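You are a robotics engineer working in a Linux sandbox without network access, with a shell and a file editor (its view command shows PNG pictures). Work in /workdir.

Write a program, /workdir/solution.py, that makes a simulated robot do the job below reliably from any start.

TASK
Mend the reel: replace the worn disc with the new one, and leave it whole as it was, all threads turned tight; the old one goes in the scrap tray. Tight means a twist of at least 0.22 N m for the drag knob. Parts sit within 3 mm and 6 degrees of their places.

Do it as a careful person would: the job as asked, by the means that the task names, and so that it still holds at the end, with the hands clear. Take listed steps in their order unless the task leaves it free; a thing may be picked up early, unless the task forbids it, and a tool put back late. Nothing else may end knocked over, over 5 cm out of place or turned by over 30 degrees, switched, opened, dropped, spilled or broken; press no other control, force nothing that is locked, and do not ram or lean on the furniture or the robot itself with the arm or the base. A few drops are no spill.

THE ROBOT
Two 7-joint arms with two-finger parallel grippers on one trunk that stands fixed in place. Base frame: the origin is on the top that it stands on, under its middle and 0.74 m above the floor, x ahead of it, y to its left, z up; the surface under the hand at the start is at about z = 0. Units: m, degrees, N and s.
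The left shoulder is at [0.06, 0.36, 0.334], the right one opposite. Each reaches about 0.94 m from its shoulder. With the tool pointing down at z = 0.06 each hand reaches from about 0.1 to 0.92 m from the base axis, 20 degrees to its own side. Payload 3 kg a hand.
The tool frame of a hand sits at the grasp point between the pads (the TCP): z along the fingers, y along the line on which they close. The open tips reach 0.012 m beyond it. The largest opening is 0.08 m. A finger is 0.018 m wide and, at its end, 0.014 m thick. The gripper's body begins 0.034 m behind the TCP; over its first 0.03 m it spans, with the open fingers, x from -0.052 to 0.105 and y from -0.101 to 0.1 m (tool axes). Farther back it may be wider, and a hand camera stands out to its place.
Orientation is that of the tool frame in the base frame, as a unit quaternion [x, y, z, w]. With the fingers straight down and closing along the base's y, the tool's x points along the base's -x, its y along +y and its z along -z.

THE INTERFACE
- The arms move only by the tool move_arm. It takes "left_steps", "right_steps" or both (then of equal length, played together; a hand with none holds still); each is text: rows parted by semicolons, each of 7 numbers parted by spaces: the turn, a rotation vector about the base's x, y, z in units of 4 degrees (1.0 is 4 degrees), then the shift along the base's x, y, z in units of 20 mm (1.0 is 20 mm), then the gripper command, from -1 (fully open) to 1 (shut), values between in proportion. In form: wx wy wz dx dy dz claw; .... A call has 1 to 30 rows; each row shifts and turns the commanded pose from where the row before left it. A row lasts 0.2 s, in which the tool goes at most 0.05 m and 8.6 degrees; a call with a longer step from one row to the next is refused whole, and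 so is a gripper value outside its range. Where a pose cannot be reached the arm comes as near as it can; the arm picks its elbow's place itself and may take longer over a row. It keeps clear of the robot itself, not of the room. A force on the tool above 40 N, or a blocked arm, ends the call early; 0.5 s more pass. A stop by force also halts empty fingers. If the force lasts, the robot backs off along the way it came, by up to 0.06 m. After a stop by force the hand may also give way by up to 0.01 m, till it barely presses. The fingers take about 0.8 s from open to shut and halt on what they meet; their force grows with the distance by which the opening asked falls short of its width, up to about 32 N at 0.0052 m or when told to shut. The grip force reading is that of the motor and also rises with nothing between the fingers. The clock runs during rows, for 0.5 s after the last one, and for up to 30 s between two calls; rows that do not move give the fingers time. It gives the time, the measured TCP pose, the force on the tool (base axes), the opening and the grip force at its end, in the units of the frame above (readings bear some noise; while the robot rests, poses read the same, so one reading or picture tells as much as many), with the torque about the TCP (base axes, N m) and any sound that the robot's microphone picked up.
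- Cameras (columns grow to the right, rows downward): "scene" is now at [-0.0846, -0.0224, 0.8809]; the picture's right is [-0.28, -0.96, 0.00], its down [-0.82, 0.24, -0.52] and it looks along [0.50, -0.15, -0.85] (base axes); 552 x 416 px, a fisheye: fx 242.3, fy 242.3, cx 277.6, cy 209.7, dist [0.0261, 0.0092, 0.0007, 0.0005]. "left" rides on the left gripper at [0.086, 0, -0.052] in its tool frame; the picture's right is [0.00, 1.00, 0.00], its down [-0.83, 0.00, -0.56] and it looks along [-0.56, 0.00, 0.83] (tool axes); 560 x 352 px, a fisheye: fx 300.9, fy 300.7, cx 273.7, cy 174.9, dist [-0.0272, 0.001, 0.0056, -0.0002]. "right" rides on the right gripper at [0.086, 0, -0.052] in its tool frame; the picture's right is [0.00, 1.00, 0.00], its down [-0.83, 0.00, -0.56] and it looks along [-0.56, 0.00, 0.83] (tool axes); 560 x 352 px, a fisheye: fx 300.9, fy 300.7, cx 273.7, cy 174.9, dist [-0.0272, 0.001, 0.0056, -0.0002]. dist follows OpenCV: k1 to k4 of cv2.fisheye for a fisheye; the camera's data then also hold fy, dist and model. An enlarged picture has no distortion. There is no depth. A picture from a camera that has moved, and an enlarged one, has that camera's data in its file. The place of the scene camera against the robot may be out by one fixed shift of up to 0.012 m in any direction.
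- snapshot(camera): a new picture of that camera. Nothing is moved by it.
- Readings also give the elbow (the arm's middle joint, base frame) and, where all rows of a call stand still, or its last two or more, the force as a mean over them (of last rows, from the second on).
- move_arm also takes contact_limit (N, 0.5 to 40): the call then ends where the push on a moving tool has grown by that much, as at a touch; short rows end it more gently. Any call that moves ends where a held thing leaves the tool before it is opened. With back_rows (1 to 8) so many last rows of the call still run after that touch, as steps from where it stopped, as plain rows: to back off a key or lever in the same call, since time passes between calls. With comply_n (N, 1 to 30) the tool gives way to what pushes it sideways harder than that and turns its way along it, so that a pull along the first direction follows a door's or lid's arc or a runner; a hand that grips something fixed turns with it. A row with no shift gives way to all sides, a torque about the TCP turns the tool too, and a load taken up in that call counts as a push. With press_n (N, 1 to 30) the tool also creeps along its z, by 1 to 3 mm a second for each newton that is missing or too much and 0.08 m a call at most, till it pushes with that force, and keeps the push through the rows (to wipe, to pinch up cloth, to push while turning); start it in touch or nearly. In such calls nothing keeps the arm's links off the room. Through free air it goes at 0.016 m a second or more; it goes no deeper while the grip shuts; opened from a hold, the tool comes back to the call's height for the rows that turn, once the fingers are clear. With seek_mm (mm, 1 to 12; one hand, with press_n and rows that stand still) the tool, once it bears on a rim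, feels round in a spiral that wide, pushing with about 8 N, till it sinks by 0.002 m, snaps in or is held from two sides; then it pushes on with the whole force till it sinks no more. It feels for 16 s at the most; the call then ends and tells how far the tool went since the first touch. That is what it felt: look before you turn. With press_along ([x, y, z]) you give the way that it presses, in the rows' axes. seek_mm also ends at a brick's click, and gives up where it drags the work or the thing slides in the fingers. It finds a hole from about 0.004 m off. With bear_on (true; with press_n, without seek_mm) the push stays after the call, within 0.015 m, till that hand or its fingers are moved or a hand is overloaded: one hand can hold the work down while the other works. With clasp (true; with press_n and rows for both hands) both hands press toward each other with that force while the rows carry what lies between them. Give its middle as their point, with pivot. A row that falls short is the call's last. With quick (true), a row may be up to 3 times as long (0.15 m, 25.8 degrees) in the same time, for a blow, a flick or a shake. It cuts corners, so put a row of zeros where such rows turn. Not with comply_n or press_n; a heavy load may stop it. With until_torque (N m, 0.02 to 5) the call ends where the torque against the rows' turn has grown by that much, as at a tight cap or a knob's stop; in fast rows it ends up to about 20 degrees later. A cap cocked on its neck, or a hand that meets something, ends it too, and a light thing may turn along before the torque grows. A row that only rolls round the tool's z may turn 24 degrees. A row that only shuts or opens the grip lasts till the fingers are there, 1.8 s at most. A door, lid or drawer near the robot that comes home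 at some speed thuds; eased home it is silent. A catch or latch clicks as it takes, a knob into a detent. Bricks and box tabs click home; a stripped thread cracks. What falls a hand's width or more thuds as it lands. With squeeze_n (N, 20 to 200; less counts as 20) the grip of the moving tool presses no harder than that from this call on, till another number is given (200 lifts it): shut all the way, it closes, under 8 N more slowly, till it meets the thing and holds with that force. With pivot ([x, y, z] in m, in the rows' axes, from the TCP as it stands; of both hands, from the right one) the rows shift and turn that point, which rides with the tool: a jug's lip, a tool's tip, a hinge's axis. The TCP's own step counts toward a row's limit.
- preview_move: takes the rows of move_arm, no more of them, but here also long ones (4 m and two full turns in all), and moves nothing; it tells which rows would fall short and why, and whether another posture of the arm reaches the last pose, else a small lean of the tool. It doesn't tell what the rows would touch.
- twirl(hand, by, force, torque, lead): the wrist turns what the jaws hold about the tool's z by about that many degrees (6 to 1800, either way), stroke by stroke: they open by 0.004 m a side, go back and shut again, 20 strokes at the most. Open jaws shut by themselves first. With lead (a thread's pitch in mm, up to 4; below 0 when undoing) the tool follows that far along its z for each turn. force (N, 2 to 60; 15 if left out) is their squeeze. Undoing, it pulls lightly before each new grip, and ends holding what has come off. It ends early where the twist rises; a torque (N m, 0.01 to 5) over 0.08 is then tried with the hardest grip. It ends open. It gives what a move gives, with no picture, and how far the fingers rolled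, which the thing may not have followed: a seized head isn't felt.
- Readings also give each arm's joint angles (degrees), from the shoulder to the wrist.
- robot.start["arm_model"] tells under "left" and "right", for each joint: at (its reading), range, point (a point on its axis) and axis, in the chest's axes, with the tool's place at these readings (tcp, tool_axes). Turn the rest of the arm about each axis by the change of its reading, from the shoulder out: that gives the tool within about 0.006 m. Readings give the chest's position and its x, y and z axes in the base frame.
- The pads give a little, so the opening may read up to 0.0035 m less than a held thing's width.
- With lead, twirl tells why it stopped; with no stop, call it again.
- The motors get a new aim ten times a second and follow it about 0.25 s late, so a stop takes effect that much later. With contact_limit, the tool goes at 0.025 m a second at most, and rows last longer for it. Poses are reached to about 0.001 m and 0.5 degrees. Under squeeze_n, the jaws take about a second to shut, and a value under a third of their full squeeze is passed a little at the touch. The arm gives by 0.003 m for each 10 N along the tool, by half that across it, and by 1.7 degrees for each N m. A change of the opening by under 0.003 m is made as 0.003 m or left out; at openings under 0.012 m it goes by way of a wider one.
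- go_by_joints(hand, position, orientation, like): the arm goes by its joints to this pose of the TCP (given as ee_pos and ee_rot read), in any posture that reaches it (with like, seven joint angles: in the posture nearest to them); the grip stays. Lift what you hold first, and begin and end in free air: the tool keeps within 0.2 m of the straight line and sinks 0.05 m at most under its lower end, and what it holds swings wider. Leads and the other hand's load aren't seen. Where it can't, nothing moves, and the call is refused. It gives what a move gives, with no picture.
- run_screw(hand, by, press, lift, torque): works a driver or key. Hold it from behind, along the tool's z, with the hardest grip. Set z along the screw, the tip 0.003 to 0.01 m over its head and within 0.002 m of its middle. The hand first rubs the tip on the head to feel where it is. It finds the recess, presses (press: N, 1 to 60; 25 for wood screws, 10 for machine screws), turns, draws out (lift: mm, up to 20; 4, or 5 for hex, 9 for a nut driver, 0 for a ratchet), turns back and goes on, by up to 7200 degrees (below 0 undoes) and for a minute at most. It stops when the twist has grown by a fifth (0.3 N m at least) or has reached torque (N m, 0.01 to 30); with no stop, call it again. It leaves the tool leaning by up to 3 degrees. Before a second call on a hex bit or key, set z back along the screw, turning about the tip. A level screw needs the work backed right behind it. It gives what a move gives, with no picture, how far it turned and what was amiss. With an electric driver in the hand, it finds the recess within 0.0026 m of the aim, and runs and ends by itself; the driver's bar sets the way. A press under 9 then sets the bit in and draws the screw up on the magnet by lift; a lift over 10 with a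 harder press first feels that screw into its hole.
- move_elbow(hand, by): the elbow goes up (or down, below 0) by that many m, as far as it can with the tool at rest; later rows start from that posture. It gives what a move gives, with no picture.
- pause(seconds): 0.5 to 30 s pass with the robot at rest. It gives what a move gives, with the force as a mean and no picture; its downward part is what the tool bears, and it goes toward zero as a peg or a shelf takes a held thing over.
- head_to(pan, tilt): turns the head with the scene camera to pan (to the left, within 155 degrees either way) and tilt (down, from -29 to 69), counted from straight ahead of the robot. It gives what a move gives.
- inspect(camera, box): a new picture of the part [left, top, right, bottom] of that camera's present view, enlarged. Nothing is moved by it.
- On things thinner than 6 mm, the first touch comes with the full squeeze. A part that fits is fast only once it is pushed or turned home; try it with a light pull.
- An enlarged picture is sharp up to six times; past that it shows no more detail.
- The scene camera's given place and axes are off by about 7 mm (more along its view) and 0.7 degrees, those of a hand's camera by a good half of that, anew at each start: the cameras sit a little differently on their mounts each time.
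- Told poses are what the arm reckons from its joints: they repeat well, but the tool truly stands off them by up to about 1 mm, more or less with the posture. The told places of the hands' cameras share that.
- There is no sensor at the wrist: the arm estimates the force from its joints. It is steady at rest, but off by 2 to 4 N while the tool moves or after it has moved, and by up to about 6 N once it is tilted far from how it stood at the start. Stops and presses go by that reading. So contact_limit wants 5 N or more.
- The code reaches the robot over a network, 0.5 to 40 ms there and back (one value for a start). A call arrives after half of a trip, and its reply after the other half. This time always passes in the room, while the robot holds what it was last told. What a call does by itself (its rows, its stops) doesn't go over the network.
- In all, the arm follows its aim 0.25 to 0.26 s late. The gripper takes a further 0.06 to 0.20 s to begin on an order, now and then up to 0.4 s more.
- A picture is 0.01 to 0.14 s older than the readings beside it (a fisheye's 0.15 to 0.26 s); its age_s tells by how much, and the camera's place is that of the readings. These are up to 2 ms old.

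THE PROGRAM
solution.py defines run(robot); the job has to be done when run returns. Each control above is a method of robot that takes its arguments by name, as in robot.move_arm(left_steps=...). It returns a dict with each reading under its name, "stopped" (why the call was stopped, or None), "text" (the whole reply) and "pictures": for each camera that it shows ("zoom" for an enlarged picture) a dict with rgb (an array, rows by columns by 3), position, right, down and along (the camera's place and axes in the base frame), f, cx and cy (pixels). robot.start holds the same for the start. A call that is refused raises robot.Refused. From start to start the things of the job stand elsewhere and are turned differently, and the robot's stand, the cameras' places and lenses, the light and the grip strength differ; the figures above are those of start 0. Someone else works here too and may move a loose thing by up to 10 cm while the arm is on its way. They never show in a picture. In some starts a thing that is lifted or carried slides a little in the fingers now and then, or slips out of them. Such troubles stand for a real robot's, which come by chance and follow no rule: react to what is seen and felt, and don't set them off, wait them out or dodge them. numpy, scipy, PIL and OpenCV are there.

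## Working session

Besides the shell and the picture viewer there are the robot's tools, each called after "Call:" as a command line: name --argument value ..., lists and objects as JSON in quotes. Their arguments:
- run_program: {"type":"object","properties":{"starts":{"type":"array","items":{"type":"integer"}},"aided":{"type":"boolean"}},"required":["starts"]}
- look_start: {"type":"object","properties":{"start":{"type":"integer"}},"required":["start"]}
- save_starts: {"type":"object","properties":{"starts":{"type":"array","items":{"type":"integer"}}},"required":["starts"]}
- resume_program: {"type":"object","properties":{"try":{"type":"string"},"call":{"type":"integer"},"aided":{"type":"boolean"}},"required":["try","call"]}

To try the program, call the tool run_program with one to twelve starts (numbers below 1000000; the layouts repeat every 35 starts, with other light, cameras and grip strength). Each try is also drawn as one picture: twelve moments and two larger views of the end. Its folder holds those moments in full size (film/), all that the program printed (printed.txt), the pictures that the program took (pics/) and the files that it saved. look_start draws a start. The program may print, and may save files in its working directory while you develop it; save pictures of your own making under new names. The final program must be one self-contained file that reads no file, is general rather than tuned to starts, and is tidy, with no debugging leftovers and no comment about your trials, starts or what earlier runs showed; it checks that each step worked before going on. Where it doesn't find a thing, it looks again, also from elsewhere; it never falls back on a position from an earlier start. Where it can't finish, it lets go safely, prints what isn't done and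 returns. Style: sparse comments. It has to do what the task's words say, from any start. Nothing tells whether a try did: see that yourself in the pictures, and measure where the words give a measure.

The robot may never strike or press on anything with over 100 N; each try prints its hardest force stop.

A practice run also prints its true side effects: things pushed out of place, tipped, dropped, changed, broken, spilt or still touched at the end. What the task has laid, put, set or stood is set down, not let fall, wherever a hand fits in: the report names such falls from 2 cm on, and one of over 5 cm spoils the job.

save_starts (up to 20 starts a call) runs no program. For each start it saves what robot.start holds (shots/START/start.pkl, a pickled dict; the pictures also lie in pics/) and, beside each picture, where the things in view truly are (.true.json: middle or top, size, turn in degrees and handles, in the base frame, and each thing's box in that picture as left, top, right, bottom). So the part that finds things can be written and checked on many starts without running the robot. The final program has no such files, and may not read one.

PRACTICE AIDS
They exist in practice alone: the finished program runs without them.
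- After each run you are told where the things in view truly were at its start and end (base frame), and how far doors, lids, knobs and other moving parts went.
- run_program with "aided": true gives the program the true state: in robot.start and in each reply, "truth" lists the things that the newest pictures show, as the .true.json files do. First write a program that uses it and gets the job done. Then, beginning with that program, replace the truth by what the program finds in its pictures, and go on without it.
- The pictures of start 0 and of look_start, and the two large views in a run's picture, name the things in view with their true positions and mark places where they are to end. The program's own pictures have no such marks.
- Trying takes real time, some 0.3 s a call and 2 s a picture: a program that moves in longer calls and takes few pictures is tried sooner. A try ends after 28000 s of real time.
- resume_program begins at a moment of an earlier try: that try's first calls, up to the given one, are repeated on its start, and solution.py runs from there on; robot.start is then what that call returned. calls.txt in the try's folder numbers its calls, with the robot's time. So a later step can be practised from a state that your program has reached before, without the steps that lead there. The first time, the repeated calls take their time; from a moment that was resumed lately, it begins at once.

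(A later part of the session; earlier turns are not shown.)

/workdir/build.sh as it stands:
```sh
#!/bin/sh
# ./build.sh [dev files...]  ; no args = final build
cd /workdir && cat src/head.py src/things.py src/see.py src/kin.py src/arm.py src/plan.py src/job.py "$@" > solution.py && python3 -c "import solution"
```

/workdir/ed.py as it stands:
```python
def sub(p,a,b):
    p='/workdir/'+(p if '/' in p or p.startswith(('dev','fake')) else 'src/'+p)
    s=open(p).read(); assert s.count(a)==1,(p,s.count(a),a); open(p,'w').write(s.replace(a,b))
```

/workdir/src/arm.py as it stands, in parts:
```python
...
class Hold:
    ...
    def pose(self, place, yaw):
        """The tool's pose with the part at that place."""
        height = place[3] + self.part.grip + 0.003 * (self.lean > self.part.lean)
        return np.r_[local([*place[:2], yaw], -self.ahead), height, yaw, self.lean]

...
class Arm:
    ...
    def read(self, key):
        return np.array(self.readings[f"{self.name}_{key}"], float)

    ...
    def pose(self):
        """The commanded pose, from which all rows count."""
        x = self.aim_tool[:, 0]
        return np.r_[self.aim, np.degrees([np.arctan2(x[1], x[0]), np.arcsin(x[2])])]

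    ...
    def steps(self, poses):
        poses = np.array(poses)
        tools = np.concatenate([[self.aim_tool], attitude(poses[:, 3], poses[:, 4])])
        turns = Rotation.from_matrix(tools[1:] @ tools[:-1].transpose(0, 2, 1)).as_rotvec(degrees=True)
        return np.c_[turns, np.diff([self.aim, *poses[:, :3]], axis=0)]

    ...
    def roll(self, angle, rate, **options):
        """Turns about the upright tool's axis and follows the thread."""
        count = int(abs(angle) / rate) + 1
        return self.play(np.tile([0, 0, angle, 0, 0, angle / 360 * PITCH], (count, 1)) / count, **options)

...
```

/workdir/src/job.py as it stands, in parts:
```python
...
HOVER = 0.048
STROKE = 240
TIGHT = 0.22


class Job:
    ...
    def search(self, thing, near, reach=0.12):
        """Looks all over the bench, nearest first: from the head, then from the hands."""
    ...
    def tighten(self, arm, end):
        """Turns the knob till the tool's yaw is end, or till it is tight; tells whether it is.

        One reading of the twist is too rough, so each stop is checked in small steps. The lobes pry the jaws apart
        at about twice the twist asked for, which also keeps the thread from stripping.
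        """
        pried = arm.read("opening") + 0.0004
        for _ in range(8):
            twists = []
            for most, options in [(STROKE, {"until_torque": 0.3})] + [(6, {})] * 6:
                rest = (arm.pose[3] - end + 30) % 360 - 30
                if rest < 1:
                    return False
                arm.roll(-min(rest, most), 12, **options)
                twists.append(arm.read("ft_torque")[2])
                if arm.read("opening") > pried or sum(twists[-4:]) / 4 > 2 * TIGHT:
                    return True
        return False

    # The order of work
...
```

View /workdir/runs/019_start0/film.png

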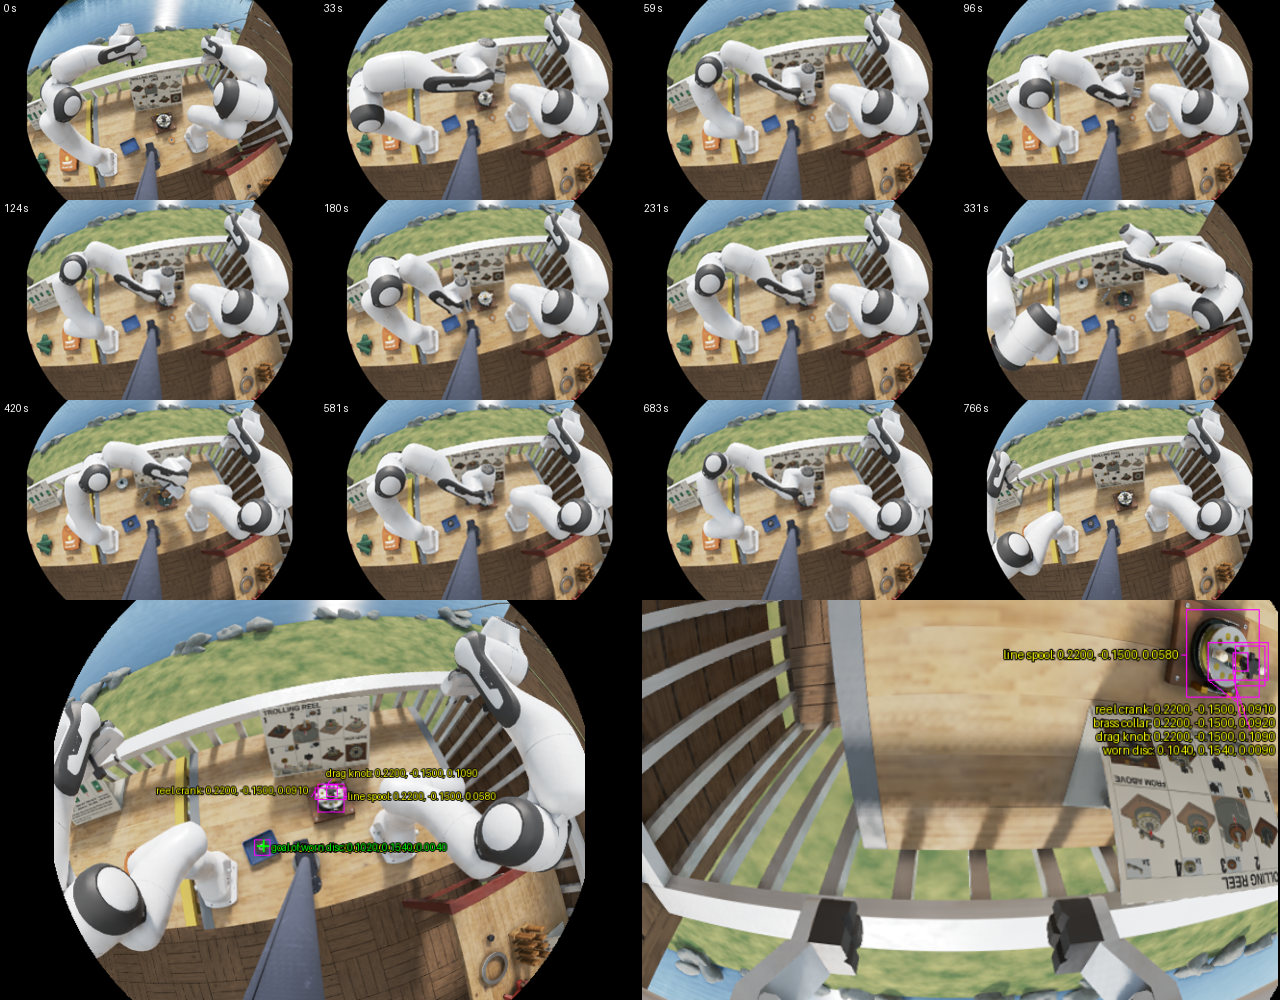

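```bash
cd /workdir && for s in 0 5 13; do echo == $s; grep -v '^>>' runs/019_start$s/log.txt | awk '/press_n=5/{f=1} f' | grep -E 'until|1r t|squeeze|press' | sed -E 's/\[0\.[0-9]+ -?0\.[0-9]+ (0\.[0-9]+)\]/z\1/; s/F\[[^]]*\]//; s/\(left hand\).*//' | cut -c1-100 | paste - - ; done
```

```text
== 0
#282 mo l* 16r press_n=5 t644 z0.124 [-90.8 -0]  Tz-0.01 o0.0396 g31.2 	#286 mo l 3r squeeze=25 t651 z0.1227 [149.7 0]  Tz-0.19 o0.0398 g23.2 
#287 mo l 21r until_t=0.3 t659 z0.1219 [-90.4 0]  Tz-0.1 o0.0398 g22.8 	#290 mo l 3r squeeze=25 t665 z0.1237 [149.6 0]  Tz-0.12 o0.0398 g24.0 
#291 mo l 21r until_t=0.3 t672 z0.123 [-90.6 0]  Tz0.01 o0.0398 g24.7 	#294 mo l 3r squeeze=25 t678 z0.1226 [149.6 0]  Tz-0.02 o0.0398 g24.6 
#295 mo l 21r until_t=0.3 t683 z0.1219 [-90.8 -0]  Tz-0.02 o0.0398 g24.6 	#298 mo l 3r squeeze=25 t690 z0.1229 [149.6 0]  Tz-0.06 o0.0398 g23.5 
#299 mo l 21r until_t=0.3 t694 z0.1224 [-90.6 0]  Tz-0.07 o0.0398 g23.3 	#302 mo l 3r squeeze=25 t700 z0.1219 [149.5 0]  Tz-0.09 o0.0398 g24.6 
#303 mo l 21r until_t=0.3 t705 z0.1216 [-90.9 -0]  Tz-0.04 o0.0398 g24.6 	#306 mo l 3r squeeze=25 t711 z0.1219 [149.6 0]  Tz0.05 o0.0398 g23.9 
#307 mo l 21r until_t=0.3 t716 z0.1213 [-91.0 -0]  Tz0.02 o0.0396 g23.1 	#310 mo l 3r squeeze=25 t722 z0.1211 [149.4 0]  Tz-0.05 o0.0398 g24.0 
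#311 mo l 21r until_t=0.3 t726 z0.1205 [-90.8 -0]  Tz0.03 o0.0398 g24.5 	#314 mo l 3r squeeze=25 t733 z0.1201 [149.4 0]  Tz-0.05 o0.04 g23.6 
#315 mo l 21r until_t=0.3 t738 z0.1195 [-82.8 -0]  Tz-0.35 o0.0398 g22.6 stopped in row 21 	#316 mo l 1r t738 z0.1195 [-87.9 -0]  Tz0.35 o0.0398 g23.0 
#317 mo l 1r t739 z0.1195 [-89.4 -0]  Tz0.38 o0.0398 g22.4 	#320 mo l 3r squeeze=25 t745 z0.1184 [149.9 -0]  Tz0.0 o0.0398 g25.2 
#321 mo l 21r until_t=0.3 t746 z0.1184 [147.2 -0]  Tz-0.27 o0.0398 g25.3 stopped in row 2 	#322 mo l 1r t747 z0.1184 [142.6 -0]  Tz0.53 o0.0398 g25.2 
#323 mo l 1r t748 z0.1184 [136.9 -0]  Tz0.58 o0.0398 g25.3 	#324 mo l 1r t748 z0.1184 [130.9 -0]  Tz0.69 o0.0398 g25.1 
#325 mo l 1r t749 z0.1184 [124.7 -0]  Tz0.62 o0.0402 g27.0 	#331 mo l 21r t766 z0.4398 [-149.5 -0]  Tz-0.02 o0.0541 g0.0 
== 5
#266 mo l* 16r press_n=5 t628 z0.1248 [-105.5 0]  Tz0.03 o0.0398 g28.0 	#270 mo l 3r squeeze=25 t636 z0.122 [135.0 0]  Tz-0.03 o0.0398 g21.6 
#271 mo l 21r until_t=0.3 t641 z0.1217 [-105.3 0]  Tz0.05 o0.0398 g21.9 	#274 mo l 3r squeeze=25 t647 z0.1232 [134.8 -0]  Tz-0.05 o0.0398 g21.8 
#275 mo l 20r until_t=0.3 t653 z0.1228 [-105.2 0]  Tz-0.02 o0.0398 g22.0 	#278 mo l 3r squeeze=25 t660 z0.123 [135.2 -0]  Tz0.0 o0.0398 g21.8 
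#279 mo l 20r until_t=0.3 t665 z0.1227 [-105.6 0]  Tz0.05 o0.0398 g21.7 	#282 mo l 3r squeeze=25 t671 z0.1234 [135.0 0]  Tz0.03 o0.0398 g21.5 
#283 mo l 20r until_t=0.3 t676 z0.123 [-105.0 -0]  Tz-0.01 o0.0398 g21.1 	#286 mo l 3r squeeze=25 t682 z0.1223 [135.1 0]  Tz-0.01 o0.0398 g20.8 
#287 mo l 20r until_t=0.3 t687 z0.1219 [-105.3 -0]  Tz-0.03 o0.0398 g21.1 	#290 mo l 3r squeeze=25 t693 z0.1218 [135.0 -0]  Tz0.01 o0.0398 g21.6 
#291 mo l 20r until_t=0.3 t698 z0.1211 [-105.3 0]  Tz0.01 o0.0398 g21.4 	#294 mo l 3r squeeze=25 t704 z0.1207 [135.0 0]  Tz-0.03 o0.04 g21.4 
#295 mo l 20r until_t=0.3 t709 z0.1206 [-105.5 0]  Tz-0.04 o0.0398 g21.3 	#298 mo l 3r squeeze=25 t716 z0.1206 [134.7 -0]  Tz0.11 o0.0398 g21.3 
#299 mo l 20r until_t=0.3 t720 z0.1201 [-101.8 0]  Tz-0.19 o0.0398 g20.8 stopped in row 20 	#300 mo l 1r t721 z0.12 [-104.0 0]  Tz0.39 o0.0398 g21.6 
#303 mo l 3r squeeze=25 t727 z0.1186 [135.5 0]  Tz0.21 o0.0398 g21.2 	#304 mo l 21r until_t=0.3 t728 z0.1186 [134.4 0]  Tz-0.4 o0.04 g21.9 stopped in row 2 
#305 mo l 1r t729 z0.1186 [129.8 0]  Tz0.49 o0.0398 g21.5 	#306 mo l 1r t730 z0.1186 [124.1 0]  Tz0.63 o0.0398 g21.5 
#307 mo l 1r t730 z0.1186 [118.2 0]  Tz0.6 o0.04 g22.0 	#308 mo l 1r t731 z0.1186 [112.3 0]  Tz0.87 o0.04 g21.4 
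== 13
#243 mo l* 16r press_n=5 t576 z0.1237 [-91.1 -0]  Tz0.15 o0.0396 g28.7 	#247 mo l 3r squeeze=25 t584 z0.1227 [149.7 0]  Tz-0.05 o0.0398 g21.3 
#248 mo l 21r until_t=0.3 t591 z0.1221 [-90.6 -0]  Tz0.03 o0.0398 g21.5 	#251 mo l 3r squeeze=25 t597 z0.1229 [149.5 0]  Tz0.04 o0.0398 g21.9 
#252 mo l 21r until_t=0.3 t602 z0.1225 [-91.0 -0]  Tz0.04 o0.0398 g21.6 	#255 mo l 3r squeeze=25 t608 z0.1228 [149.7 -0]  Tz0.05 o0.0398 g21.5 
#256 mo l 21r until_t=0.3 t614 z0.1224 [-90.8 -0]  Tz0.07 o0.0398 g22.0 	#259 mo l 3r squeeze=25 t620 z0.123 [149.7 0]  Tz0.05 o0.0396 g21.8 
#260 mo l 21r until_t=0.3 t625 z0.1227 [-90.6 0]  Tz0.03 o0.0398 g21.0 	#263 mo l 3r squeeze=25 t631 z0.1221 [149.5 0]  Tz0.01 o0.0396 g22.1 
#264 mo l 21r until_t=0.3 t637 z0.1217 [-90.4 0]  Tz0.01 o0.0396 g21.7 	#267 mo l 3r squeeze=25 t644 z0.1219 [149.5 0]  Tz0.08 o0.0398 g21.9 
#268 mo l 21r until_t=0.3 t649 z0.1214 [-90.9 -0]  Tz0.01 o0.0398 g21.2 	#271 mo l 3r squeeze=25 t654 z0.121 [149.3 0]  Tz0.01 o0.0398 g22.0 
#272 mo l 21r until_t=0.3 t660 z0.1206 [-90.8 0]  Tz0.04 o0.0396 g20.8 	#275 mo l 3r squeeze=25 t666 z0.1208 [149.6 0]  Tz-0.09 o0.0398 g21.6 
#276 mo l 21r until_t=0.3 t672 z0.1204 [-80.0 0]  Tz-0.29 o0.0396 g21.5 stopped in row 21 	#277 mo l 1r t673 z0.1204 [-84.9 0]  Tz0.17 o0.0396 g20.9 
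#278 mo l 1r t674 z0.1204 [-89.7 0]  Tz0.38 o0.0396 g21.5 	#281 mo l 3r squeeze=25 t680 z0.1184 [149.7 -0]  Tz0.22 o0.0398 g21.8 
#282 mo l 21r until_t=0.3 t680 z0.1184 [146.5 -0]  Tz-0.11 o0.0398 g21.9 stopped in row 2 	#283 mo l 1r t681 z0.1184 [142.1 -0]  Tz0.65 o0.0398 g22.1 
#284 mo l 1r t682 z0.1184 [136.0 0]  Tz0.72 o0.0398 g21.6 	#285 mo l 1r t682 z0.1184 [129.9 0]  Tz0.63 o0.04 g22.1 
```

```bash
cd /workdir && python3 - <<'E'
from ed import sub
sub('job.py','STROKE = 240\nTIGHT = 0.22\n','STROKE = 230\nSURELY_TIGHT = 0.4  # N m; 0.22 is asked for\n')
sub('job.py','''        One reading of the twist is too rough, so each stop is checked in small steps. The lobes pry the jaws apart
        at about twice the twist asked for, which also keeps the thread from stripping.
        """
        pried = arm.read("opening") + 0.0004
        for _ in range(8):
            twists = []
            for most, options in [(STROKE, {"until_torque": 0.3})] + [(6, {})] * 6:
                rest = (arm.pose[3] - end + 30) % 360 - 30
                if rest < 1:
                    return False
                arm.roll(-min(rest, most), 12, **options)
                twists.append(arm.read("ft_torque")[2])
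                if arm.read("opening") > pried or sum(twists[-4:]) / 4 > 2 * TIGHT:
                    return True
        return False
''','''        One reading of the twist is too rough, so each stop is checked in small steps. At a still higher twist the
        lobes pry the jaws apart, which keeps the thread from stripping.
        """
        pried, twists = arm.read("opening") + 0.0005, []
        for most, options in ([(STROKE, {"until_torque": 0.3})] + [(3, {})] * 10) * 7:
            rest = (arm.pose[3] - end + 30) % 360 - 30
            if rest < 1:
                break
            arm.roll(-min(rest, most), 12, **options)
            twists = [] if options else [*twists[-5:], arm.read("ft_torque")[2]]
            if arm.read("opening") > pried or sum(twists) / 6 > SURELY_TIGHT:
                return True
        return False
''')
E
./build.sh dev.py; cat ft.sh; (./ft.sh 12 19 2>&1 | tail -20 | cut -c1-200); nproc
```

```text
export OMP_NUM_THREADS=1 OPENBLAS_NUM_THREADS=1
(python3 fake.py $(seq $1 2 $2) > tmp/a.txt 2>&1 &  python3 fake.py $(seq $(($1+1)) 2 $2) > tmp/b.txt 2>&1; wait); cat tmp/a.txt tmp/b.txt | cut -c1-170 | uniq
bash: line 290: ./ft.sh: Permission denied
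2
```

Call:
run_program --starts '[36,37,38,39,41,42,43,44,45,46,47,49]' --aided true

```text
start 36: the program ran to its end; ended at 3535 s after 1902 calls; force stops 0; side effects: none; picture: runs/020_start36/film.png
truly, at the start (base frame, m): new disc middle [0.301, -0.385, 0.005], turned 143.0 degrees; line spool middle [0.32, -0.2, 0.058], turned -90.0 degrees; reel crank middle [0.32, -0.2, 0.091], turned -90.0 degrees; brass collar middle [0.32, -0.2, 0.092], turned -90.0 degrees; drag knob middle [0.32, -0.2, 0.109], turned -90.0 degrees; scrap top [0.214, -0.006, 0.004], turned -91.0 degrees; leaflet middle [0.579, -0.105, 0.133], turned -95.0 degrees
truly, at the end (base frame, m): new disc middle [0.321, -0.2, 0.033], turned 22.0 degrees; line spool middle [0.32, -0.2, 0.058], turned -57.0 degrees; reel crank middle [0.321, -0.2, 0.091], turned -91.0 degrees; brass collar middle [0.32, -0.2, 0.092], turned -56.0 degrees; drag knob middle [0.32, -0.2, 0.109], turned 67.0 degrees; worn disc middle [0.216, -0.006, 0.009], turned 179.0 degrees; scrap top [0.214, -0.006, 0.004], turned -91.0 degrees
#402 Setback: the drag knob doesn't get tight.
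#670 Setback: the drag knob doesn't get tight.
#933 Setback: the drag knob doesn't get tight.
#1158 Setback: the drag knob doesn't get tight.
#1420 Setback: the drag knob doesn't get tight.
#1646 Setback: the drag knob doesn't get tight.
#1893 Setback: the drag knob doesn't get tight.
Stopped, as the drag knob doesn't get where it should. Not done: fitting the drag knob.
t 3533.9 cpu 209

start 37: the program ran to its end; ended at 717 s after 303 calls; force stops 0; side effects: none; picture: runs/020_start37/film.png
truly, at the start (base frame, m): new disc middle [0.462, -0.243, 0.005], turned 115.0 degrees; line spool middle [0.297, -0.127, 0.058], turned -45.0 degrees; reel crank middle [0.297, -0.127, 0.091], turned -45.0 degrees; brass collar middle [0.297, -0.127, 0.092], turned -45.0 degrees; drag knob middle [0.297, -0.127, 0.109], turned -45.0 degrees; scrap top [0.144, 0.111, 0.004], turned -49.0 degrees; leaflet middle [0.5, -0.01, 0.133], turned -38.0 degrees
truly, at the end (base frame, m): new disc middle [0.297, -0.128, 0.033], turned -140.0 degrees; line spool middle [0.298, -0.127, 0.058], turned -10.0 degrees; reel crank middle [0.296, -0.127, 0.091], turned -45.0 degrees; brass collar middle [0.297, -0.127, 0.092], turned -127.0 degrees; drag knob middle [0.297, -0.127, 0.109], turned 9.0 degrees; worn disc middle [0.146, 0.112, 0.009], turned 42.0 degrees; scrap top [0.144, 0.111, 0.004], turned -49.0 degrees
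The new disc is in, the drag knob is tight and the worn disc lies in the scrap tray.
t 716.4 cpu 89

start 38: the program ran to its end; ended at 758 s after 303 calls; force stops 0; side effects: none; picture: runs/020_start38/film.png
truly, at the start (base frame, m): new disc middle [0.263, -0.276, 0.005], turned 101.0 degrees; line spool middle [0.22, -0.1, 0.058], turned -90.0 degrees; reel crank middle [0.22, -0.1, 0.091], turned -90.0 degrees; brass collar middle [0.22, -0.1, 0.092], turned -90.0 degrees; drag knob middle [0.22, -0.1, 0.109], turned -90.0 degrees; scrap top [0.133, 0.118, 0.004], turned -85.0 degrees; leaflet middle [0.434, -0.16, 0.133], turned -93.0 degrees
truly, at the end (base frame, m): new disc middle [0.221, -0.1, 0.033], turned -108.0 degrees; line spool middle [0.219, -0.1, 0.058], turned -18.0 degrees; reel crank middle [0.22, -0.1, 0.091], turned -90.0 degrees; brass collar middle [0.221, -0.1, 0.092], turned -173.0 degrees; drag knob middle [0.22, -0.1, 0.109], turned -38.0 degrees; worn disc middle [0.136, 0.119, 0.009], turned -175.0 degrees; scrap top [0.133, 0.118, 0.004], turned -85.0 degrees
The new disc is in, the drag knob is tight and the worn disc lies in the scrap tray.
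t 757.1 cpu 89

start 39: the program ran to its end; ended at 854 s after 350 calls; force stops 0; side effects: none; picture: runs/020_start39/film.png
truly, at the start (base frame, m): new disc middle [0.247, -0.245, 0.005], turned 45.0 degrees; line spool middle [0.17, -0.05, 0.058], turned -90.0 degrees; reel crank middle [0.17, -0.05, 0.091], turned -90.0 degrees; drag knob middle [0.17, -0.05, 0.109], turned -90.0 degrees; scrap top [0.063, 0.164, 0.004], turned -65.0 degrees; leaflet middle [0.439, -0.113, 0.133], turned -98.0 degrees
truly, at the end (base frame, m): new disc middle [0.17, -0.05, 0.033], turned -180.0 degrees; line spool middle [0.17, -0.05, 0.058], turned -50.0 degrees; reel crank middle [0.17, -0.049, 0.091], turned -91.0 degrees; brass collar middle [0.17, -0.051, 0.092], turned -39.0 degrees; drag knob middle [0.17, -0.05, 0.109], turned 140.0 degrees; worn disc middle [0.064, 0.165, 0.009], turned 164.0 degrees; scrap top [0.063, 0.164, 0.004], turned -65.0 degrees
#113 Setback: the brass collar left the fingers.
The new disc is in, the drag knob is tight and the worn disc lies in the scrap tray.
t 852.6 cpu 102

start 41: the program ran to its end; ended at 731 s after 303 calls; force stops 0; side effects: none; picture: runs/020_start41/film.png
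truly, at the start (base frame, m): new disc middle [0.242, -0.196, 0.005], turned 130.0 degrees; line spool middle [0.27, -0.05, 0.058], turned -90.0 degrees; reel crank middle [0.27, -0.05, 0.091], turned -90.0 degrees; brass collar middle [0.27, -0.05, 0.092], turned -90.0 degrees; drag knob middle [0.27, -0.05, 0.109], turned -90.0 degrees; scrap top [0.129, 0.122, 0.004], turned -128.0 degrees; leaflet middle [0.508, -0.026, 0.133], turned -98.0 degrees
truly, at the end (base frame, m): new disc middle [0.27, -0.05, 0.033], turned 102.0 degrees; line spool middle [0.27, -0.05, 0.058], turned -53.0 degrees; reel crank middle [0.27, -0.049, 0.091], turned -90.0 degrees; brass collar middle [0.271, -0.05, 0.092], turned -157.0 degrees; drag knob middle [0.27, -0.05, 0.109], turned 20.0 degrees; worn disc middle [0.13, 0.122, 0.009], turned 162.0 degrees; scrap top [0.129, 0.122, 0.004], turned -128.0 degrees
The new disc is in, the drag knob is tight and the worn disc lies in the scrap tray.
t 729.8 cpu 94

start 42: the program ran to its end; ended at 772 s after 330 calls; force stops 0; side effects: none; picture: runs/020_start42/film.png
truly, at the start (base frame, m): new disc middle [0.039, -0.213, 0.005], turned -21.0 degrees; line spool middle [0.22, -0.1, 0.058], turned -90.0 degrees; reel crank middle [0.22, -0.1, 0.091], turned -90.0 degrees; drag knob middle [0.22, -0.1, 0.109], turned -90.0 degrees; scrap top [0.079, 0.172, 0.004], turned -111.0 degrees; leaflet middle [0.499, -0.191, 0.133], turned -82.0 degrees
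truly, at the end (base frame, m): line spool middle [0.22, -0.1, 0.058], turned 53.0 degrees; reel crank middle [0.22, -0.101, 0.091], turned -91.0 degrees; brass collar middle [0.221, -0.1, 0.092], turned -82.0 degrees; drag knob middle [0.22, -0.1, 0.109], turned 19.0 degrees; worn disc middle [0.088, 0.171, 0.009], turned 170.0 degrees; scrap top [0.079, 0.172, 0.004], turned -111.0 degrees
#133 Setback: the spool left the fingers.
The new disc is in, the drag knob is tight and the worn disc lies in the scrap tray.
t 771.2 cpu 95

start 43: the program ran to its end; ended at 804 s after 332 calls; force stops 0; side effects: none; picture: runs/020_start43/film.png
truly, at the start (base frame, m): new disc middle [0.267, -0.296, 0.005], turned -72.0 degrees; line spool middle [0.297, -0.127, 0.058], turned -45.0 degrees; reel crank middle [0.297, -0.127, 0.091], turned -45.0 degrees; brass collar middle [0.297, -0.127, 0.092], turned -45.0 degrees; drag knob middle [0.297, -0.127, 0.109], turned -45.0 degrees; scrap top [0.103, 0.065, 0.004], turned -40.0 degrees; leaflet middle [0.378, 0.13, 0.133], turned -47.0 degrees
truly, at the end (base frame, m): new disc middle [0.296, -0.128, 0.033], turned -103.0 degrees; line spool middle [0.297, -0.128, 0.058], turned 27.0 degrees; reel crank middle [0.297, -0.128, 0.091], turned -44.0 degrees; brass collar middle [0.297, -0.128, 0.092], turned -68.0 degrees; drag knob middle [0.297, -0.127, 0.109], turned 4.0 degrees; worn disc middle [0.105, 0.066, 0.009], turned 48.0 degrees; scrap top [0.103, 0.065, 0.004], turned -40.0 degrees
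#105 Setback: the fingers have missed the brass collar.
#122 Setback: the fingers have missed the brass collar.
The new disc is in, the drag knob is tight and the worn disc lies in the scrap tray.
t 802.9 cpu 106

start 44: the program ran to its end; ended at 754 s after 319 calls; force stops 0; side effects: none; picture: runs/020_start44/film.png
truly, at the start (base frame, m): new disc middle [0.302, -0.419, 0.005], turned 123.0 degrees; line spool middle [0.27, -0.15, 0.058], turned -90.0 degrees; reel crank middle [0.27, -0.15, 0.091], turned -90.0 degrees; brass collar middle [0.27, -0.15, 0.092], turned -90.0 degrees; drag knob middle [0.27, -0.15, 0.109], turned -90.0 degrees; scrap top [0.242, 0.05, 0.004], turned -97.0 degrees; leaflet middle [0.514, -0.28, 0.133], turned -93.0 degrees
truly, at the end (base frame, m): new disc middle [0.27, -0.149, 0.033], turned -12.0 degrees; line spool middle [0.27, -0.15, 0.058], turned -126.0 degrees; reel crank middle [0.27, -0.15, 0.091], turned -90.0 degrees; brass collar middle [0.27, -0.149, 0.092], turned -37.0 degrees; drag knob middle [0.27, -0.15, 0.109], turned -164.0 degrees; worn disc middle [0.242, 0.05, 0.009], turned 173.0 degrees; scrap top [0.242, 0.05, 0.004], turned -97.0 degrees
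The new disc is in, the drag knob is tight and the worn disc lies in the scrap tray.
t 752.9 cpu 92

start 45: the program ran to its end; ended at 860 s after 369 calls; force stops 0; side effects: none; picture: runs/020_start45/film.png
truly, at the start (base frame, m): new disc middle [0.319, -0.186, 0.005], turned 179.0 degrees; line spool middle [0.226, -0.057, 0.058], turned -45.0 degrees; reel crank middle [0.226, -0.057, 0.091], turned -45.0 degrees; drag knob middle [0.226, -0.057, 0.109], turned -45.0 degrees; scrap top [0.024, 0.165, 0.004], turned -76.0 degrees; leaflet middle [0.413, 0.13, 0.133], turned -46.0 degrees
truly, at the end (base frame, m): new disc middle [0.226, -0.057, 0.033], turned 180.0 degrees; line spool middle [0.226, -0.057, 0.058], turned -117.0 degrees; reel crank middle [0.226, -0.057, 0.091], turned -45.0 degrees; brass collar middle [0.227, -0.057, 0.092], turned -135.0 degrees; drag knob middle [0.226, -0.057, 0.109], turned 61.0 degrees; worn disc middle [0.013, 0.162, 0.009], turned -145.0 degrees; scrap top [0.024, 0.165, 0.004], turned -76.0 degrees
#105 Setback: the fingers have missed the brass collar.
#210 Setback: the worn disc left the fingers.
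The new disc is in, the drag knob is tight and the worn disc lies in the scrap tray.
t 859.4 cpu 115

start 46: the program ran to its end; ended at 713 s after 295 calls; force stops 0; side effects: none; picture: runs/020_start46/film.png
truly, at the start (base frame, m): new disc middle [0.364, -0.214, 0.005], turned 151.0 degrees; line spool middle [0.226, -0.127, 0.058], turned -45.0 degrees; reel crank middle [0.226, -0.127, 0.091], turned -45.0 degrees; brass collar middle [0.226, -0.127, 0.092], turned -45.0 degrees; drag knob middle [0.226, -0.127, 0.109], turned -45.0 degrees; scrap top [0.133, 0.045, 0.004], turned -61.0 degrees; leaflet middle [0.366, 0.104, 0.133], turned -50.0 degrees
truly, at the end (base frame, m): new disc middle [0.226, -0.127, 0.033], turned -151.0 degrees; line spool middle [0.226, -0.128, 0.058], turned -9.0 degrees; reel crank middle [0.226, -0.127, 0.091], turned -45.0 degrees; brass collar middle [0.226, -0.127, 0.092], turned 105.0 degrees; drag knob middle [0.226, -0.127, 0.109], turned 64.0 degrees; worn disc middle [0.137, 0.049, 0.009], turned -151.0 degrees; scrap top [0.133, 0.045, 0.004], turned -61.0 degrees
The new disc is in, the drag knob is tight and the worn disc lies in the scrap tray.
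t 711.8 cpu 88

start 47: the program ran to its end; ended at 739 s after 301 calls; force stops 0; side effects: none; picture: runs/020_start47/film.png
truly, at the start (base frame, m): new disc middle [0.232, -0.284, 0.005], turned -54.0 degrees; line spool middle [0.22, -0.1, 0.058], turned -90.0 degrees; reel crank middle [0.22, -0.1, 0.091], turned -90.0 degrees; brass collar middle [0.22, -0.1, 0.092], turned -90.0 degrees; drag knob middle [0.22, -0.1, 0.109], turned -90.0 degrees; scrap top [0.108, 0.152, 0.004], turned -60.0 degrees; leaflet middle [0.487, 0.009, 0.133], turned -95.0 degrees
truly, at the end (base frame, m): new disc middle [0.219, -0.1, 0.033], turned 170.0 degrees; line spool middle [0.219, -0.1, 0.058], turned -163.0 degrees; reel crank middle [0.22, -0.1, 0.091], turned -90.0 degrees; brass collar middle [0.22, -0.1, 0.092], turned 113.0 degrees; drag knob middle [0.22, -0.1, 0.109], turned 16.0 degrees; worn disc middle [0.109, 0.151, 0.009], turned -170.0 degrees; scrap top [0.108, 0.152, 0.004], turned -60.0 degrees
The new disc is in, the drag knob is tight and the worn disc lies in the scrap tray.
t 737.9 cpu 92

start 49: the program ran to its end; ended at 836 s after 435 calls; force stops 0; side effects: none; picture: runs/020_start49/film.png
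truly, at the start (base frame, m): new disc middle [0.342, -0.276, 0.005], turned 162.0 degrees; line spool middle [0.297, -0.127, 0.058], turned -45.0 degrees; reel crank middle [0.297, -0.127, 0.091], turned -45.0 degrees; brass collar middle [0.297, -0.127, 0.092], turned -45.0 degrees; drag knob middle [0.297, -0.127, 0.109], turned -45.0 degrees; scrap top [0.105, 0.095, 0.004], turned -30.0 degrees; leaflet middle [0.487, 0.063, 0.133], turned -44.0 degrees
truly, at the end (base frame, m): new disc middle [0.297, -0.127, 0.033], turned 120.0 degrees; line spool middle [0.297, -0.128, 0.058], turned -46.0 degrees; reel crank middle [0.298, -0.127, 0.091], turned -45.0 degrees; brass collar middle [0.297, -0.127, 0.092], turned 8.0 degrees; drag knob middle [0.297, -0.127, 0.109], turned 66.0 degrees; worn disc middle [0.106, 0.096, 0.009], turned 60.0 degrees; scrap top [0.105, 0.095, 0.004], turned -30.0 degrees
The new disc is in, the drag knob is tight and the worn disc lies in the scrap tray.
t 834.8 cpu 121
```

```bash
cd /workdir && cat > tq.sh <<'E'
grep -v '^>>' $1/log.txt | awk '/press_n=5/{f=1} f' | grep -E 'until|1r t|squeeze|press' | python3 -c "
import sys,re
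out=[]
for l in list(sys.stdin)[:int('${2:-1000}')]:
    m=re.search(r'\[(-?[\d.]+) -?\d+\] F.*Tz(\S+) o(\S+) g(\S+)',l)
    k='\nG' if 'squeeze' in l else ('U!' if 'stopped' in l else 'U') if 'until' in l else ''
    out.append(f'{k}{float(m[1]):.0f}:{m[2]}'+(f'/{float(m[3])*1e4:.0f}' if abs(float(m[3])-.0398)>1e-5 else '')+(f' g{m[4]}' if k=='\nG' else ''))
print(' '.join(out))"
E
sh tq.sh runs/020_start36 125; sh tq.sh runs/020_start49
```

```text
-79:-0.01 
G150:-0.06/413 g23.1 U-80:-0.21/413 
G150:-0.07/418 g23.1 U-80:0.02/418 
G150:-0.13/415 g24.6 U-80:-0.12/415 
G150:-0.16/418 g23.5 U-80:-0.16/418 
G150:0.0/413 g23.3 U-80:-0.08/409 
G150:0.06 g22.8 U-80:0.01 
G150:-0.06/413 g22.9 U-80:0.0/413 
G150:-0.16/417 g22.7 U-80:0.07/417 
G150:0.03/413 g23.5 U!58:-0.38/413 56:0.33/413 53:0.41/413 51:0.53/413 48:0.41/414 45:0.48/414 41:0.11/415 38:0.24/417 35:0.23/417 32:0.18/415 29:0.16/414 U!-47:0.09/405 -49:0.42/406 -52:0.42/411 -55:0.39/414 -58:0.21/417 -61:0.36/418 -64:0.2/417 -68:0.06/415 -70:0.18/414 -73:0.36/414 -76:0.55/415 U-79:0.34/415 
G150:-0.15/417 g23.5 U!133:0.31/404 131:0.51/406 128:0.5/411 124:0.24/415 122:0.28/417 118:0.25/418 115:0.13/418 112:0.06/417 109:-0.03/415 106:0.24/415 104:0.41/415 U-79:0.28/417 
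G150:0.08/418 g21.4 U!128:0.07/409 126:0.3/409 123:0.32/413 120:0.44/415 117:0.09/417 114:0.24/417 111:0.25/415 108:0.0/415 105:0.32/414 102:0.49/414 99:0.34/415 U-79:0.12/414 
G151:-0.11/417 g22.8 U!132:-0.31 131:0.54/399 127:0.43/405 124:0.33/409 121:0.36/413 118:0.28/415 115:0.14/417 112:0.25/417 109:0.31/415 106:-0.01/415 103:0.32/415 U-79:-0.06/414 
G151:0.17/418 g22.3 U!114:-0.1/420 112:0.08/418 109:0.16/418 106:-0.03/417 103:0.04/415 101:0.36/415 98:0.37/417 94:0.16/418 91:0.21/418 88:0.27/418 85:0.27/417 U-79:0.05/415 
G151:0.07/418 g22.0 U!127:-0.01/404 125:0.43/406 122:0.4/411 119:0.13/415 116:0.33/417 113:0.39/418 110:0.16/418 107:0.12/417 103:0.16/415 101:0.29/415 98:0.46/415 U-80:-0.07/415 
G150:-0.13/417 g22.5 U!146:-0.07/418 144:0.11/417 141:0.09/414 138:0.09/411 134:-0.12/406 132:-0.11/400 129:0.4 126:0.46/400 123:0.52/405 120:0.47/409 117:0.34/413 U-79:-0.12/415 150:-0.05/544 
G-51:0.08 g27.3 
G-51:-0.09/413 g28.2 
G-52:-0.01/415 g27.5 
G-52:-0.01/414 g27.7 
G-52:0.16/417 g28.9
-98:0.05/396 
G132:-0.05/412 g24.8 U-98:0.07/412 
G132:-0.09/416 g22.5 U-98:0.15/416 
G132:0.05/412 g24.8 U-98:0.01/412 
G132:0.18/416 g21.7 U-98:0.2/416 
G132:-0.01/412 g22.4 U-98:-0.12/412 
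G132:0.16/396 g25.2 U-98:0.18/396 
G132:0.04/408 g21.7 U-98:-0.02/408 
G132:0.15/416 g21.6 U-98:0.11/416 
G132:0.03/412 g23.5 U!55:-0.03/412 53:0.29/412 50:0.37/412 47:0.5/412 44:0.51/412 41:0.4/412 38:0.41/412
```

```bash
cd /workdir && for s in 37 38 39 41 42 43 44 45 46 47; do sh tq.sh runs/020_start$s | tail -1; done; awk '/^#9[89] /{f=1} /^#126 /{f=0} f' runs/020_start43/log.txt | cut -c1-170
```

```text
G-166:0.2/414 g21.7 U!111:-0.06/414 109:0.45/414 106:0.59/414 103:0.5/414 101:0.6/412 97:0.64/414
G150:-0.11/414 g22.5 U!75:-0.08/414 73:0.11/414 70:0.18/414 67:0.42/414 64:0.27/414 61:0.38/414 58:0.57/414 55:0.37/414 52:0.49/414
G149:0.02/414 g22.4 U!70:0.1/414 67:0.35/414 64:0.32/414 61:0.43/414 58:0.45/414 56:0.43/414 52:0.41/414 50:0.52/414
G152:0.12/412 g21.4 U!64:-0.16/412 63:0.46/412 60:0.3/412 57:0.44/412 54:0.55/414 51:0.55/414 48:0.5/414
G150:-0.07/413 g23.7 U!72:-0.07/413 70:0.18/413 67:0.31/413 64:0.25/413 61:0.38/413 58:0.41/413 55:0.33/413 52:0.38/413 50:0.55/413 47:0.51/413 150:-0.12/543
G134:0.18/415 g24.5 U!45:-0.11/415 43:0.43/415 40:0.63/415 37:0.57/415 34:0.66/415 31:0.62/415
G151:-0.08/416 g23.0 U!133:-0.08/406 130:0.53/408 128:0.47/411 124:0.5/413 121:0.25/416 118:0.41/419 115:0.27/419
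G135:0.0/416 g24.1 U!42:-0.24/416 41:0.52/416 38:0.56/416 35:0.5/416 32:0.41/416 30:0.52/416
G136:0.02/415 g21.3 U!48:-0.33/415 47:0.35/415 43:0.46/415 40:0.51/415 38:0.44/415 34:0.62/415 32:0.68/415
G150:0.08/414 g22.9 U!57:-0.05/414 55:0.55/414 52:0.63/414 49:0.43/414 46:0.64/414 44:0.71/414
#98 mo l 10r contact=12 t181 [0.3608 -0.2623 0.0646] [-45.3 -0] F[-1.5 0.5 0.6] Tz0.01 o0.0493 g0.0 
>> see p0099 left drag knob 0.67 [0.3603 -0.2623 0.0] [165.0 0.0 0.0] err [-0.7 -0.3 0.0] 0.3s
>> see p0099 left drag knob 0.25 [0.2973 -0.1278 0.0258] [229.0 0.0 0.0] err [-63.7 134.2 25.8] 0.1s
>> see p0099 left drag knob 0.67 [0.3591 -0.2614 -0.0014] [165.0 0.0 1.0] err [-1.9 0.6 -1.4] 0.1s
>> STEP ('take' 'brass collar')
#100 mo l 2r t183 [0.3608 -0.2623 0.0645] [-45.3 -0] F[-1.6 0.5 0.7] Tz0.01 o0.0343 g0.2 
#102 mo l 23r t191 [0.296 -0.1264 0.1402] [-0.0 0] F[0.6 -1.5 0.7] Tz0.21 o0.0343 g0.0 
>> see p0103 left brass collar 0.55 [0.2962 -0.1276 0.087] [135.0 0.0 0.0] err [-0.8 -0.6 0.0] 0.5s
#104 mo l 14r contact=8 t194 [0.2957 -0.1281 0.0987] [-0.0 0] F[-0.7 -1.4 1.1] Tz0.21 o0.0343 g0.1 
#105 mo l 3r squeeze=30 t196 [0.2956 -0.1281 0.0987] [-0.0 0] F[-1.0 -1.5 1.1] Tz0.17 o0.0238 g32.1 
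      TRUTH line spool [0.297, -0.128, 0.058] y-45.0 t0; reel crank [0.296, -0.128, 0.091] y-36.0 t0; brass collar [0.297, -0.128, 0.093] y-35.0 t0
>> MISHAP the fingers have missed the brass collar
#106 mo l 2r t197 [0.2956 -0.1281 0.0986] [-0.0 0] F[-1.0 -1.5 1.0] Tz0.18 o0.0357 g0.1 
#107 mo l 7r contact=12 t199 [0.296 -0.1273 0.1242] [-0.0 0] F[-1.4 -1.0 0.8] Tz-0.05 o0.0357 g0.0 
#109 mo l 30r t207 [0.4148 0.1909 0.4379] [64.3 -0] F[-1.0 0.4 -0.9] Tz0.0 o0.0357 g0.1 
#110 mo l 27r t213 [0.339 0.5206 0.4373] [150.1 -0] F[-0.9 -0.4 0.4] Tz0.12 o0.0357 g0.1 
>> see p0111 scene leaflet 0.73 [0.3065 0.0673 0.0] [43.0 0.0 0.0]  0.5s
>> see p0112 scene scrap tray 0.73 [0.1031 0.0651 0.0] [-40.0 0.0 0.0] err [0.1 0.1 0.0] 0.3s
>> see p0113 scene new disc 0.81 [0.2653 -0.2964 0.0] [45.0 0.0 0.0] err [-1.7 -0.4 0.0] 0.4s
>> see p0113 scene new disc 0.31 [0.2972 -0.1288 0.0799] [45.0 0.0 0.0] err [30.2 167.2 79.9] 0.2s
>> see p0113 scene new disc 0.81 [0.2663 -0.2972 -0.0022] [42.0 -1.0 -0.0] err [-0.7 -1.2 -2.2] 0.2s
>> see p0114 scene drag knob 0.64 [0.3612 -0.2636 0.0] [162.0 0.0 0.0] err [0.2 -1.6 0.0] 0.3s
>> see p0114 scene drag knob 0.17 [0.2975 -0.1277 0.1098] [143.0 0.0 0.0] err [-63.5 134.3 109.8] 0.1s
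>> see p0114 scene drag knob 0.64 [0.3614 -0.2641 -0.0005] [162.0 -1.0 0.0] err [0.4 -2.1 -0.5] 0.1s
>> see p0115 scene worn disc 0.34 [0.2802 -0.1474 0.028] [135.0 0.0 0.0]  0.3s
>> see p0115 scene spool 0.71 [0.2962 -0.1282 0.038] [99.0 0.0 0.0] err [-0.8 -0.2 0.0] 0.3s
>> see p0115 scene crank 0.57 [0.296 -0.1282 0.078] [144.0 0.0 0.0] err [-0.0 -0.2 0.0] 0.2s
>> see p0115 scene brass collar 0.62 [0.295 -0.1279 0.087] [135.0 0.0 0.0] err [-2.0 0.1 0.0] 0.2s
>> STEP ('take' 'brass collar')
#116 mo l 2r t216 [0.3391 0.5202 0.4373] [150.1 -0] F[-0.8 -0.3 0.4] Tz0.12 o0.0357 g0.1 
#118 mo l 30r t225 [0.383 0.2755 0.4374] [29.7 0] F[-0.7 0.2 -0.2] Tz0.09 o0.0357 g0.0 
#119 mo l 25r t231 [0.2959 -0.1277 0.1416] [29.8 0] F[-1.5 0.3 2.2] Tz0.18 o0.0357 g0.0 
>> see p0120 left brass collar 0.50 [0.2963 -0.1279 0.087] [135.0 0.0 0.0] err [-0.7 0.1 0.0] 0.1s
#121 mo l 14r contact=8 t234 [0.296 -0.1275 0.0992] [29.8 0] F[-1.2 -0.4 0.0] Tz0.29 o0.0357 g0.0 
#122 mo l 3r squeeze=30 t236 [0.296 -0.1275 0.0992] [29.8 0] F[-0.9 -0.7 0.3] Tz0.27 o0.0238 g31.7 
      TRUTH reel crank [0.297, -0.127, 0.091] y-42.0 t0; brass collar [0.297, -0.127, 0.093] y-41.0 t0
>> MISHAP the fingers have missed the brass collar
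#123 mo l 2r t237 [0.2961 -0.1275 0.0992] [29.8 0] F[-0.9 -0.4 0.2] Tz0.28 o0.0357 g0.2 
#124 mo l 7r contact=12 t239 [0.2966 -0.1279 0.1248] [29.8 0] F[-0.1 -0.5 0.5] Tz-0.03 o0.0357 g0.2 
```

```bash
cd /workdir && awk '/^#8[6] /{f=1} /^#99 /{f=0} f' runs/020_start43/log.txt | grep -v '^>>' | head -16| cut -c1-190; echo; awk '/^#9[0] /{f=1} /^#107 /{f=0} f' runs/020_start45/log.txt | grep -v '^>>' | cut -c1-190; grep -rh "the commanded" runs/00*/printed.txt runs/01*/log.txt runs/01*/printed.txt 2>/dev/null | sed 's/.*the commanded/the commanded/' | cut -c1-200 | sort | uniq -c | sort -rn | head -5
```

```text
#86 mo l 12r t148 [0.2966 -0.1282 0.1252] [-44.7 0] F[-1.2 -0.9 -0.4] Tz0.22 o0.0537 g0.1 
#87 mo l 3r squeeze=30 t150 [0.2969 -0.1279 0.1253] [-44.6 0] F[-0.7 -1.0 0.1] Tz0.23 o0.0413 g32.1 
#88 mo l 10r t152 [0.2967 -0.1273 0.1261] [-174.3 0] F[-0.5 -1.3 0.4] Tz0.15 o0.0413 g31.5 
      TRUTH drag knob [0.297, -0.127, 0.116] y97.0 t0
#89 mo l 2r t153 [0.2968 -0.1272 0.1296] [-174.6 0] F[-0.6 0.0 -0.8] Tz-0.05 o0.0413 g31.8 
      TRUTH drag knob [0.297, -0.127, 0.119] y96.0 t0
#90 mo l 2r contact=12 t154 [0.2967 -0.1272 0.133] [-174.6 0] F[-1.4 -0.8 -0.1] Tz0.0 o0.0413 g31.6 
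      TRUTH drag knob [0.297, -0.127, 0.123] y96.0 t0
#91 mo l* 5r contact=12 t156 [0.2965 -0.1282 0.15] [-174.6 0] F[-2.1 -0.4 -0.2] Tz0.05 o0.0413 g32.1 
      TRUTH drag knob [0.297, -0.128, 0.14] y96.0 t0
      TRUTH drag knob [0.297, -0.128, 0.139] y96.0 t0
#93 mo l* 30r t165 [0.3285 -0.1955 0.1503] [21.8 0] F[-0.2 0.5 0.0] Tz0.14 o0.0413 g31.4 
      TRUTH drag knob [0.328, -0.195, 0.136] y-68.0 t0
#94 mo l* 20r t170 [0.3606 -0.2626 0.0694] [-45.3 -0] F[-2.1 0.0 -0.3] Tz0.03 o0.0413 g31.3 
      TRUTH drag knob [0.36, -0.262, 0.055] y-135.0 t0
#95 mo l* 30r contact=6 t175 [0.3611 -0.2625 0.0257] [-45.3 -0] F[-1.1 -0.7 1.6] Tz0.27 o0.0413 g31.7 stopped in row 25 (left hand): TOUCH

#90 mo l 2r contact=12 t158 [0.2264 -0.0566 0.1331] [-174.6 -0] F[0.1 -1.0 -2.7] Tz-0.03 o0.0413 g28.6 
      TRUTH drag knob [0.227, -0.056, 0.123] y97.0 t0
#91 mo l* 5r contact=12 t160 [0.2261 -0.0568 0.1502] [-174.6 -0] F[1.3 1.4 -3.0] Tz-0.05 o0.0413 g27.5 
      TRUTH drag knob [0.227, -0.057, 0.14] y97.0 t0
#93 mo l* 30r t170 [0.3008 -0.0819 0.1494] [22.6 0] F[0.2 -2.4 -2.7] Tz-0.12 o0.0413 g27.4 
      TRUTH drag knob [0.301, -0.082, 0.139] y-66.0 t0
#94 mo l* 14r t173 [0.3754 -0.1058 0.069] [0.2 -0] F[-1.0 -1.2 1.3] Tz0.01 o0.0413 g27.8 
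      TRUTH drag knob [0.375, -0.106, 0.058] y-88.0 t0
#95 mo l* 30r contact=6 t179 [0.3759 -0.1066 0.0221] [0.1 -0] F[0.6 0.0 0.9] Tz-0.05 o0.0413 g27.5 stopped in row 27 (left hand): TOUCH
      TRUTH drag knob [0.376, -0.107, 0.012] y-88.0 t0
#96 mo l* 8r press_n=8 t181 [0.3761 -0.1065 0.0221] [0.1 0] F[-1.3 0.5 7.8] Tz-0.02 o0.0413 g27.9 
#97 mo l 2r t183 [0.3761 -0.1065 0.022] [0.1 -0] F[-0.1 0.9 0.4] Tz-0.07 o0.0494 g0.0 
#98 mo l 11r contact=12 t185 [0.3763 -0.1056 0.0642] [0.1 -0] F[1.2 -2.2 0.9] Tz-0.02 o0.0494 g0.0 
#100 mo l 2r t187 [0.3763 -0.1057 0.064] [0.1 -0] F[1.2 -2.2 1.0] Tz-0.02 o0.0343 g0.1 
#102 mo l 21r t194 [0.2262 -0.0565 0.1389] [-45.0 0] F[0.7 -1.3 0.6] Tz-0.1 o0.0343 g0.1 
#104 mo l 12r contact=8 t198 [0.2258 -0.0562 0.0989] [-45.2 0] F[0.5 -1.6 1.0] Tz-0.01 o0.0343 g0.1 
#105 mo l 3r squeeze=30 t199 [0.2258 -0.0562 0.0989] [-45.2 0] F[0.4 -1.6 1.0] Tz-0.01 o0.024 g28.2 
#106 mo l 2r t200 [0.2258 -0.0562 0.0988] [-45.2 0] F[0.4 -1.5 1.0] Tz-0.01 o0.0359 g0.1 
     97 the commanded pose now lies on the row's line as far along as the tool got
     34 the commanded pose is now the measured one
      3 the commanded pose now lies on the row's line, as far along as the tool got
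```

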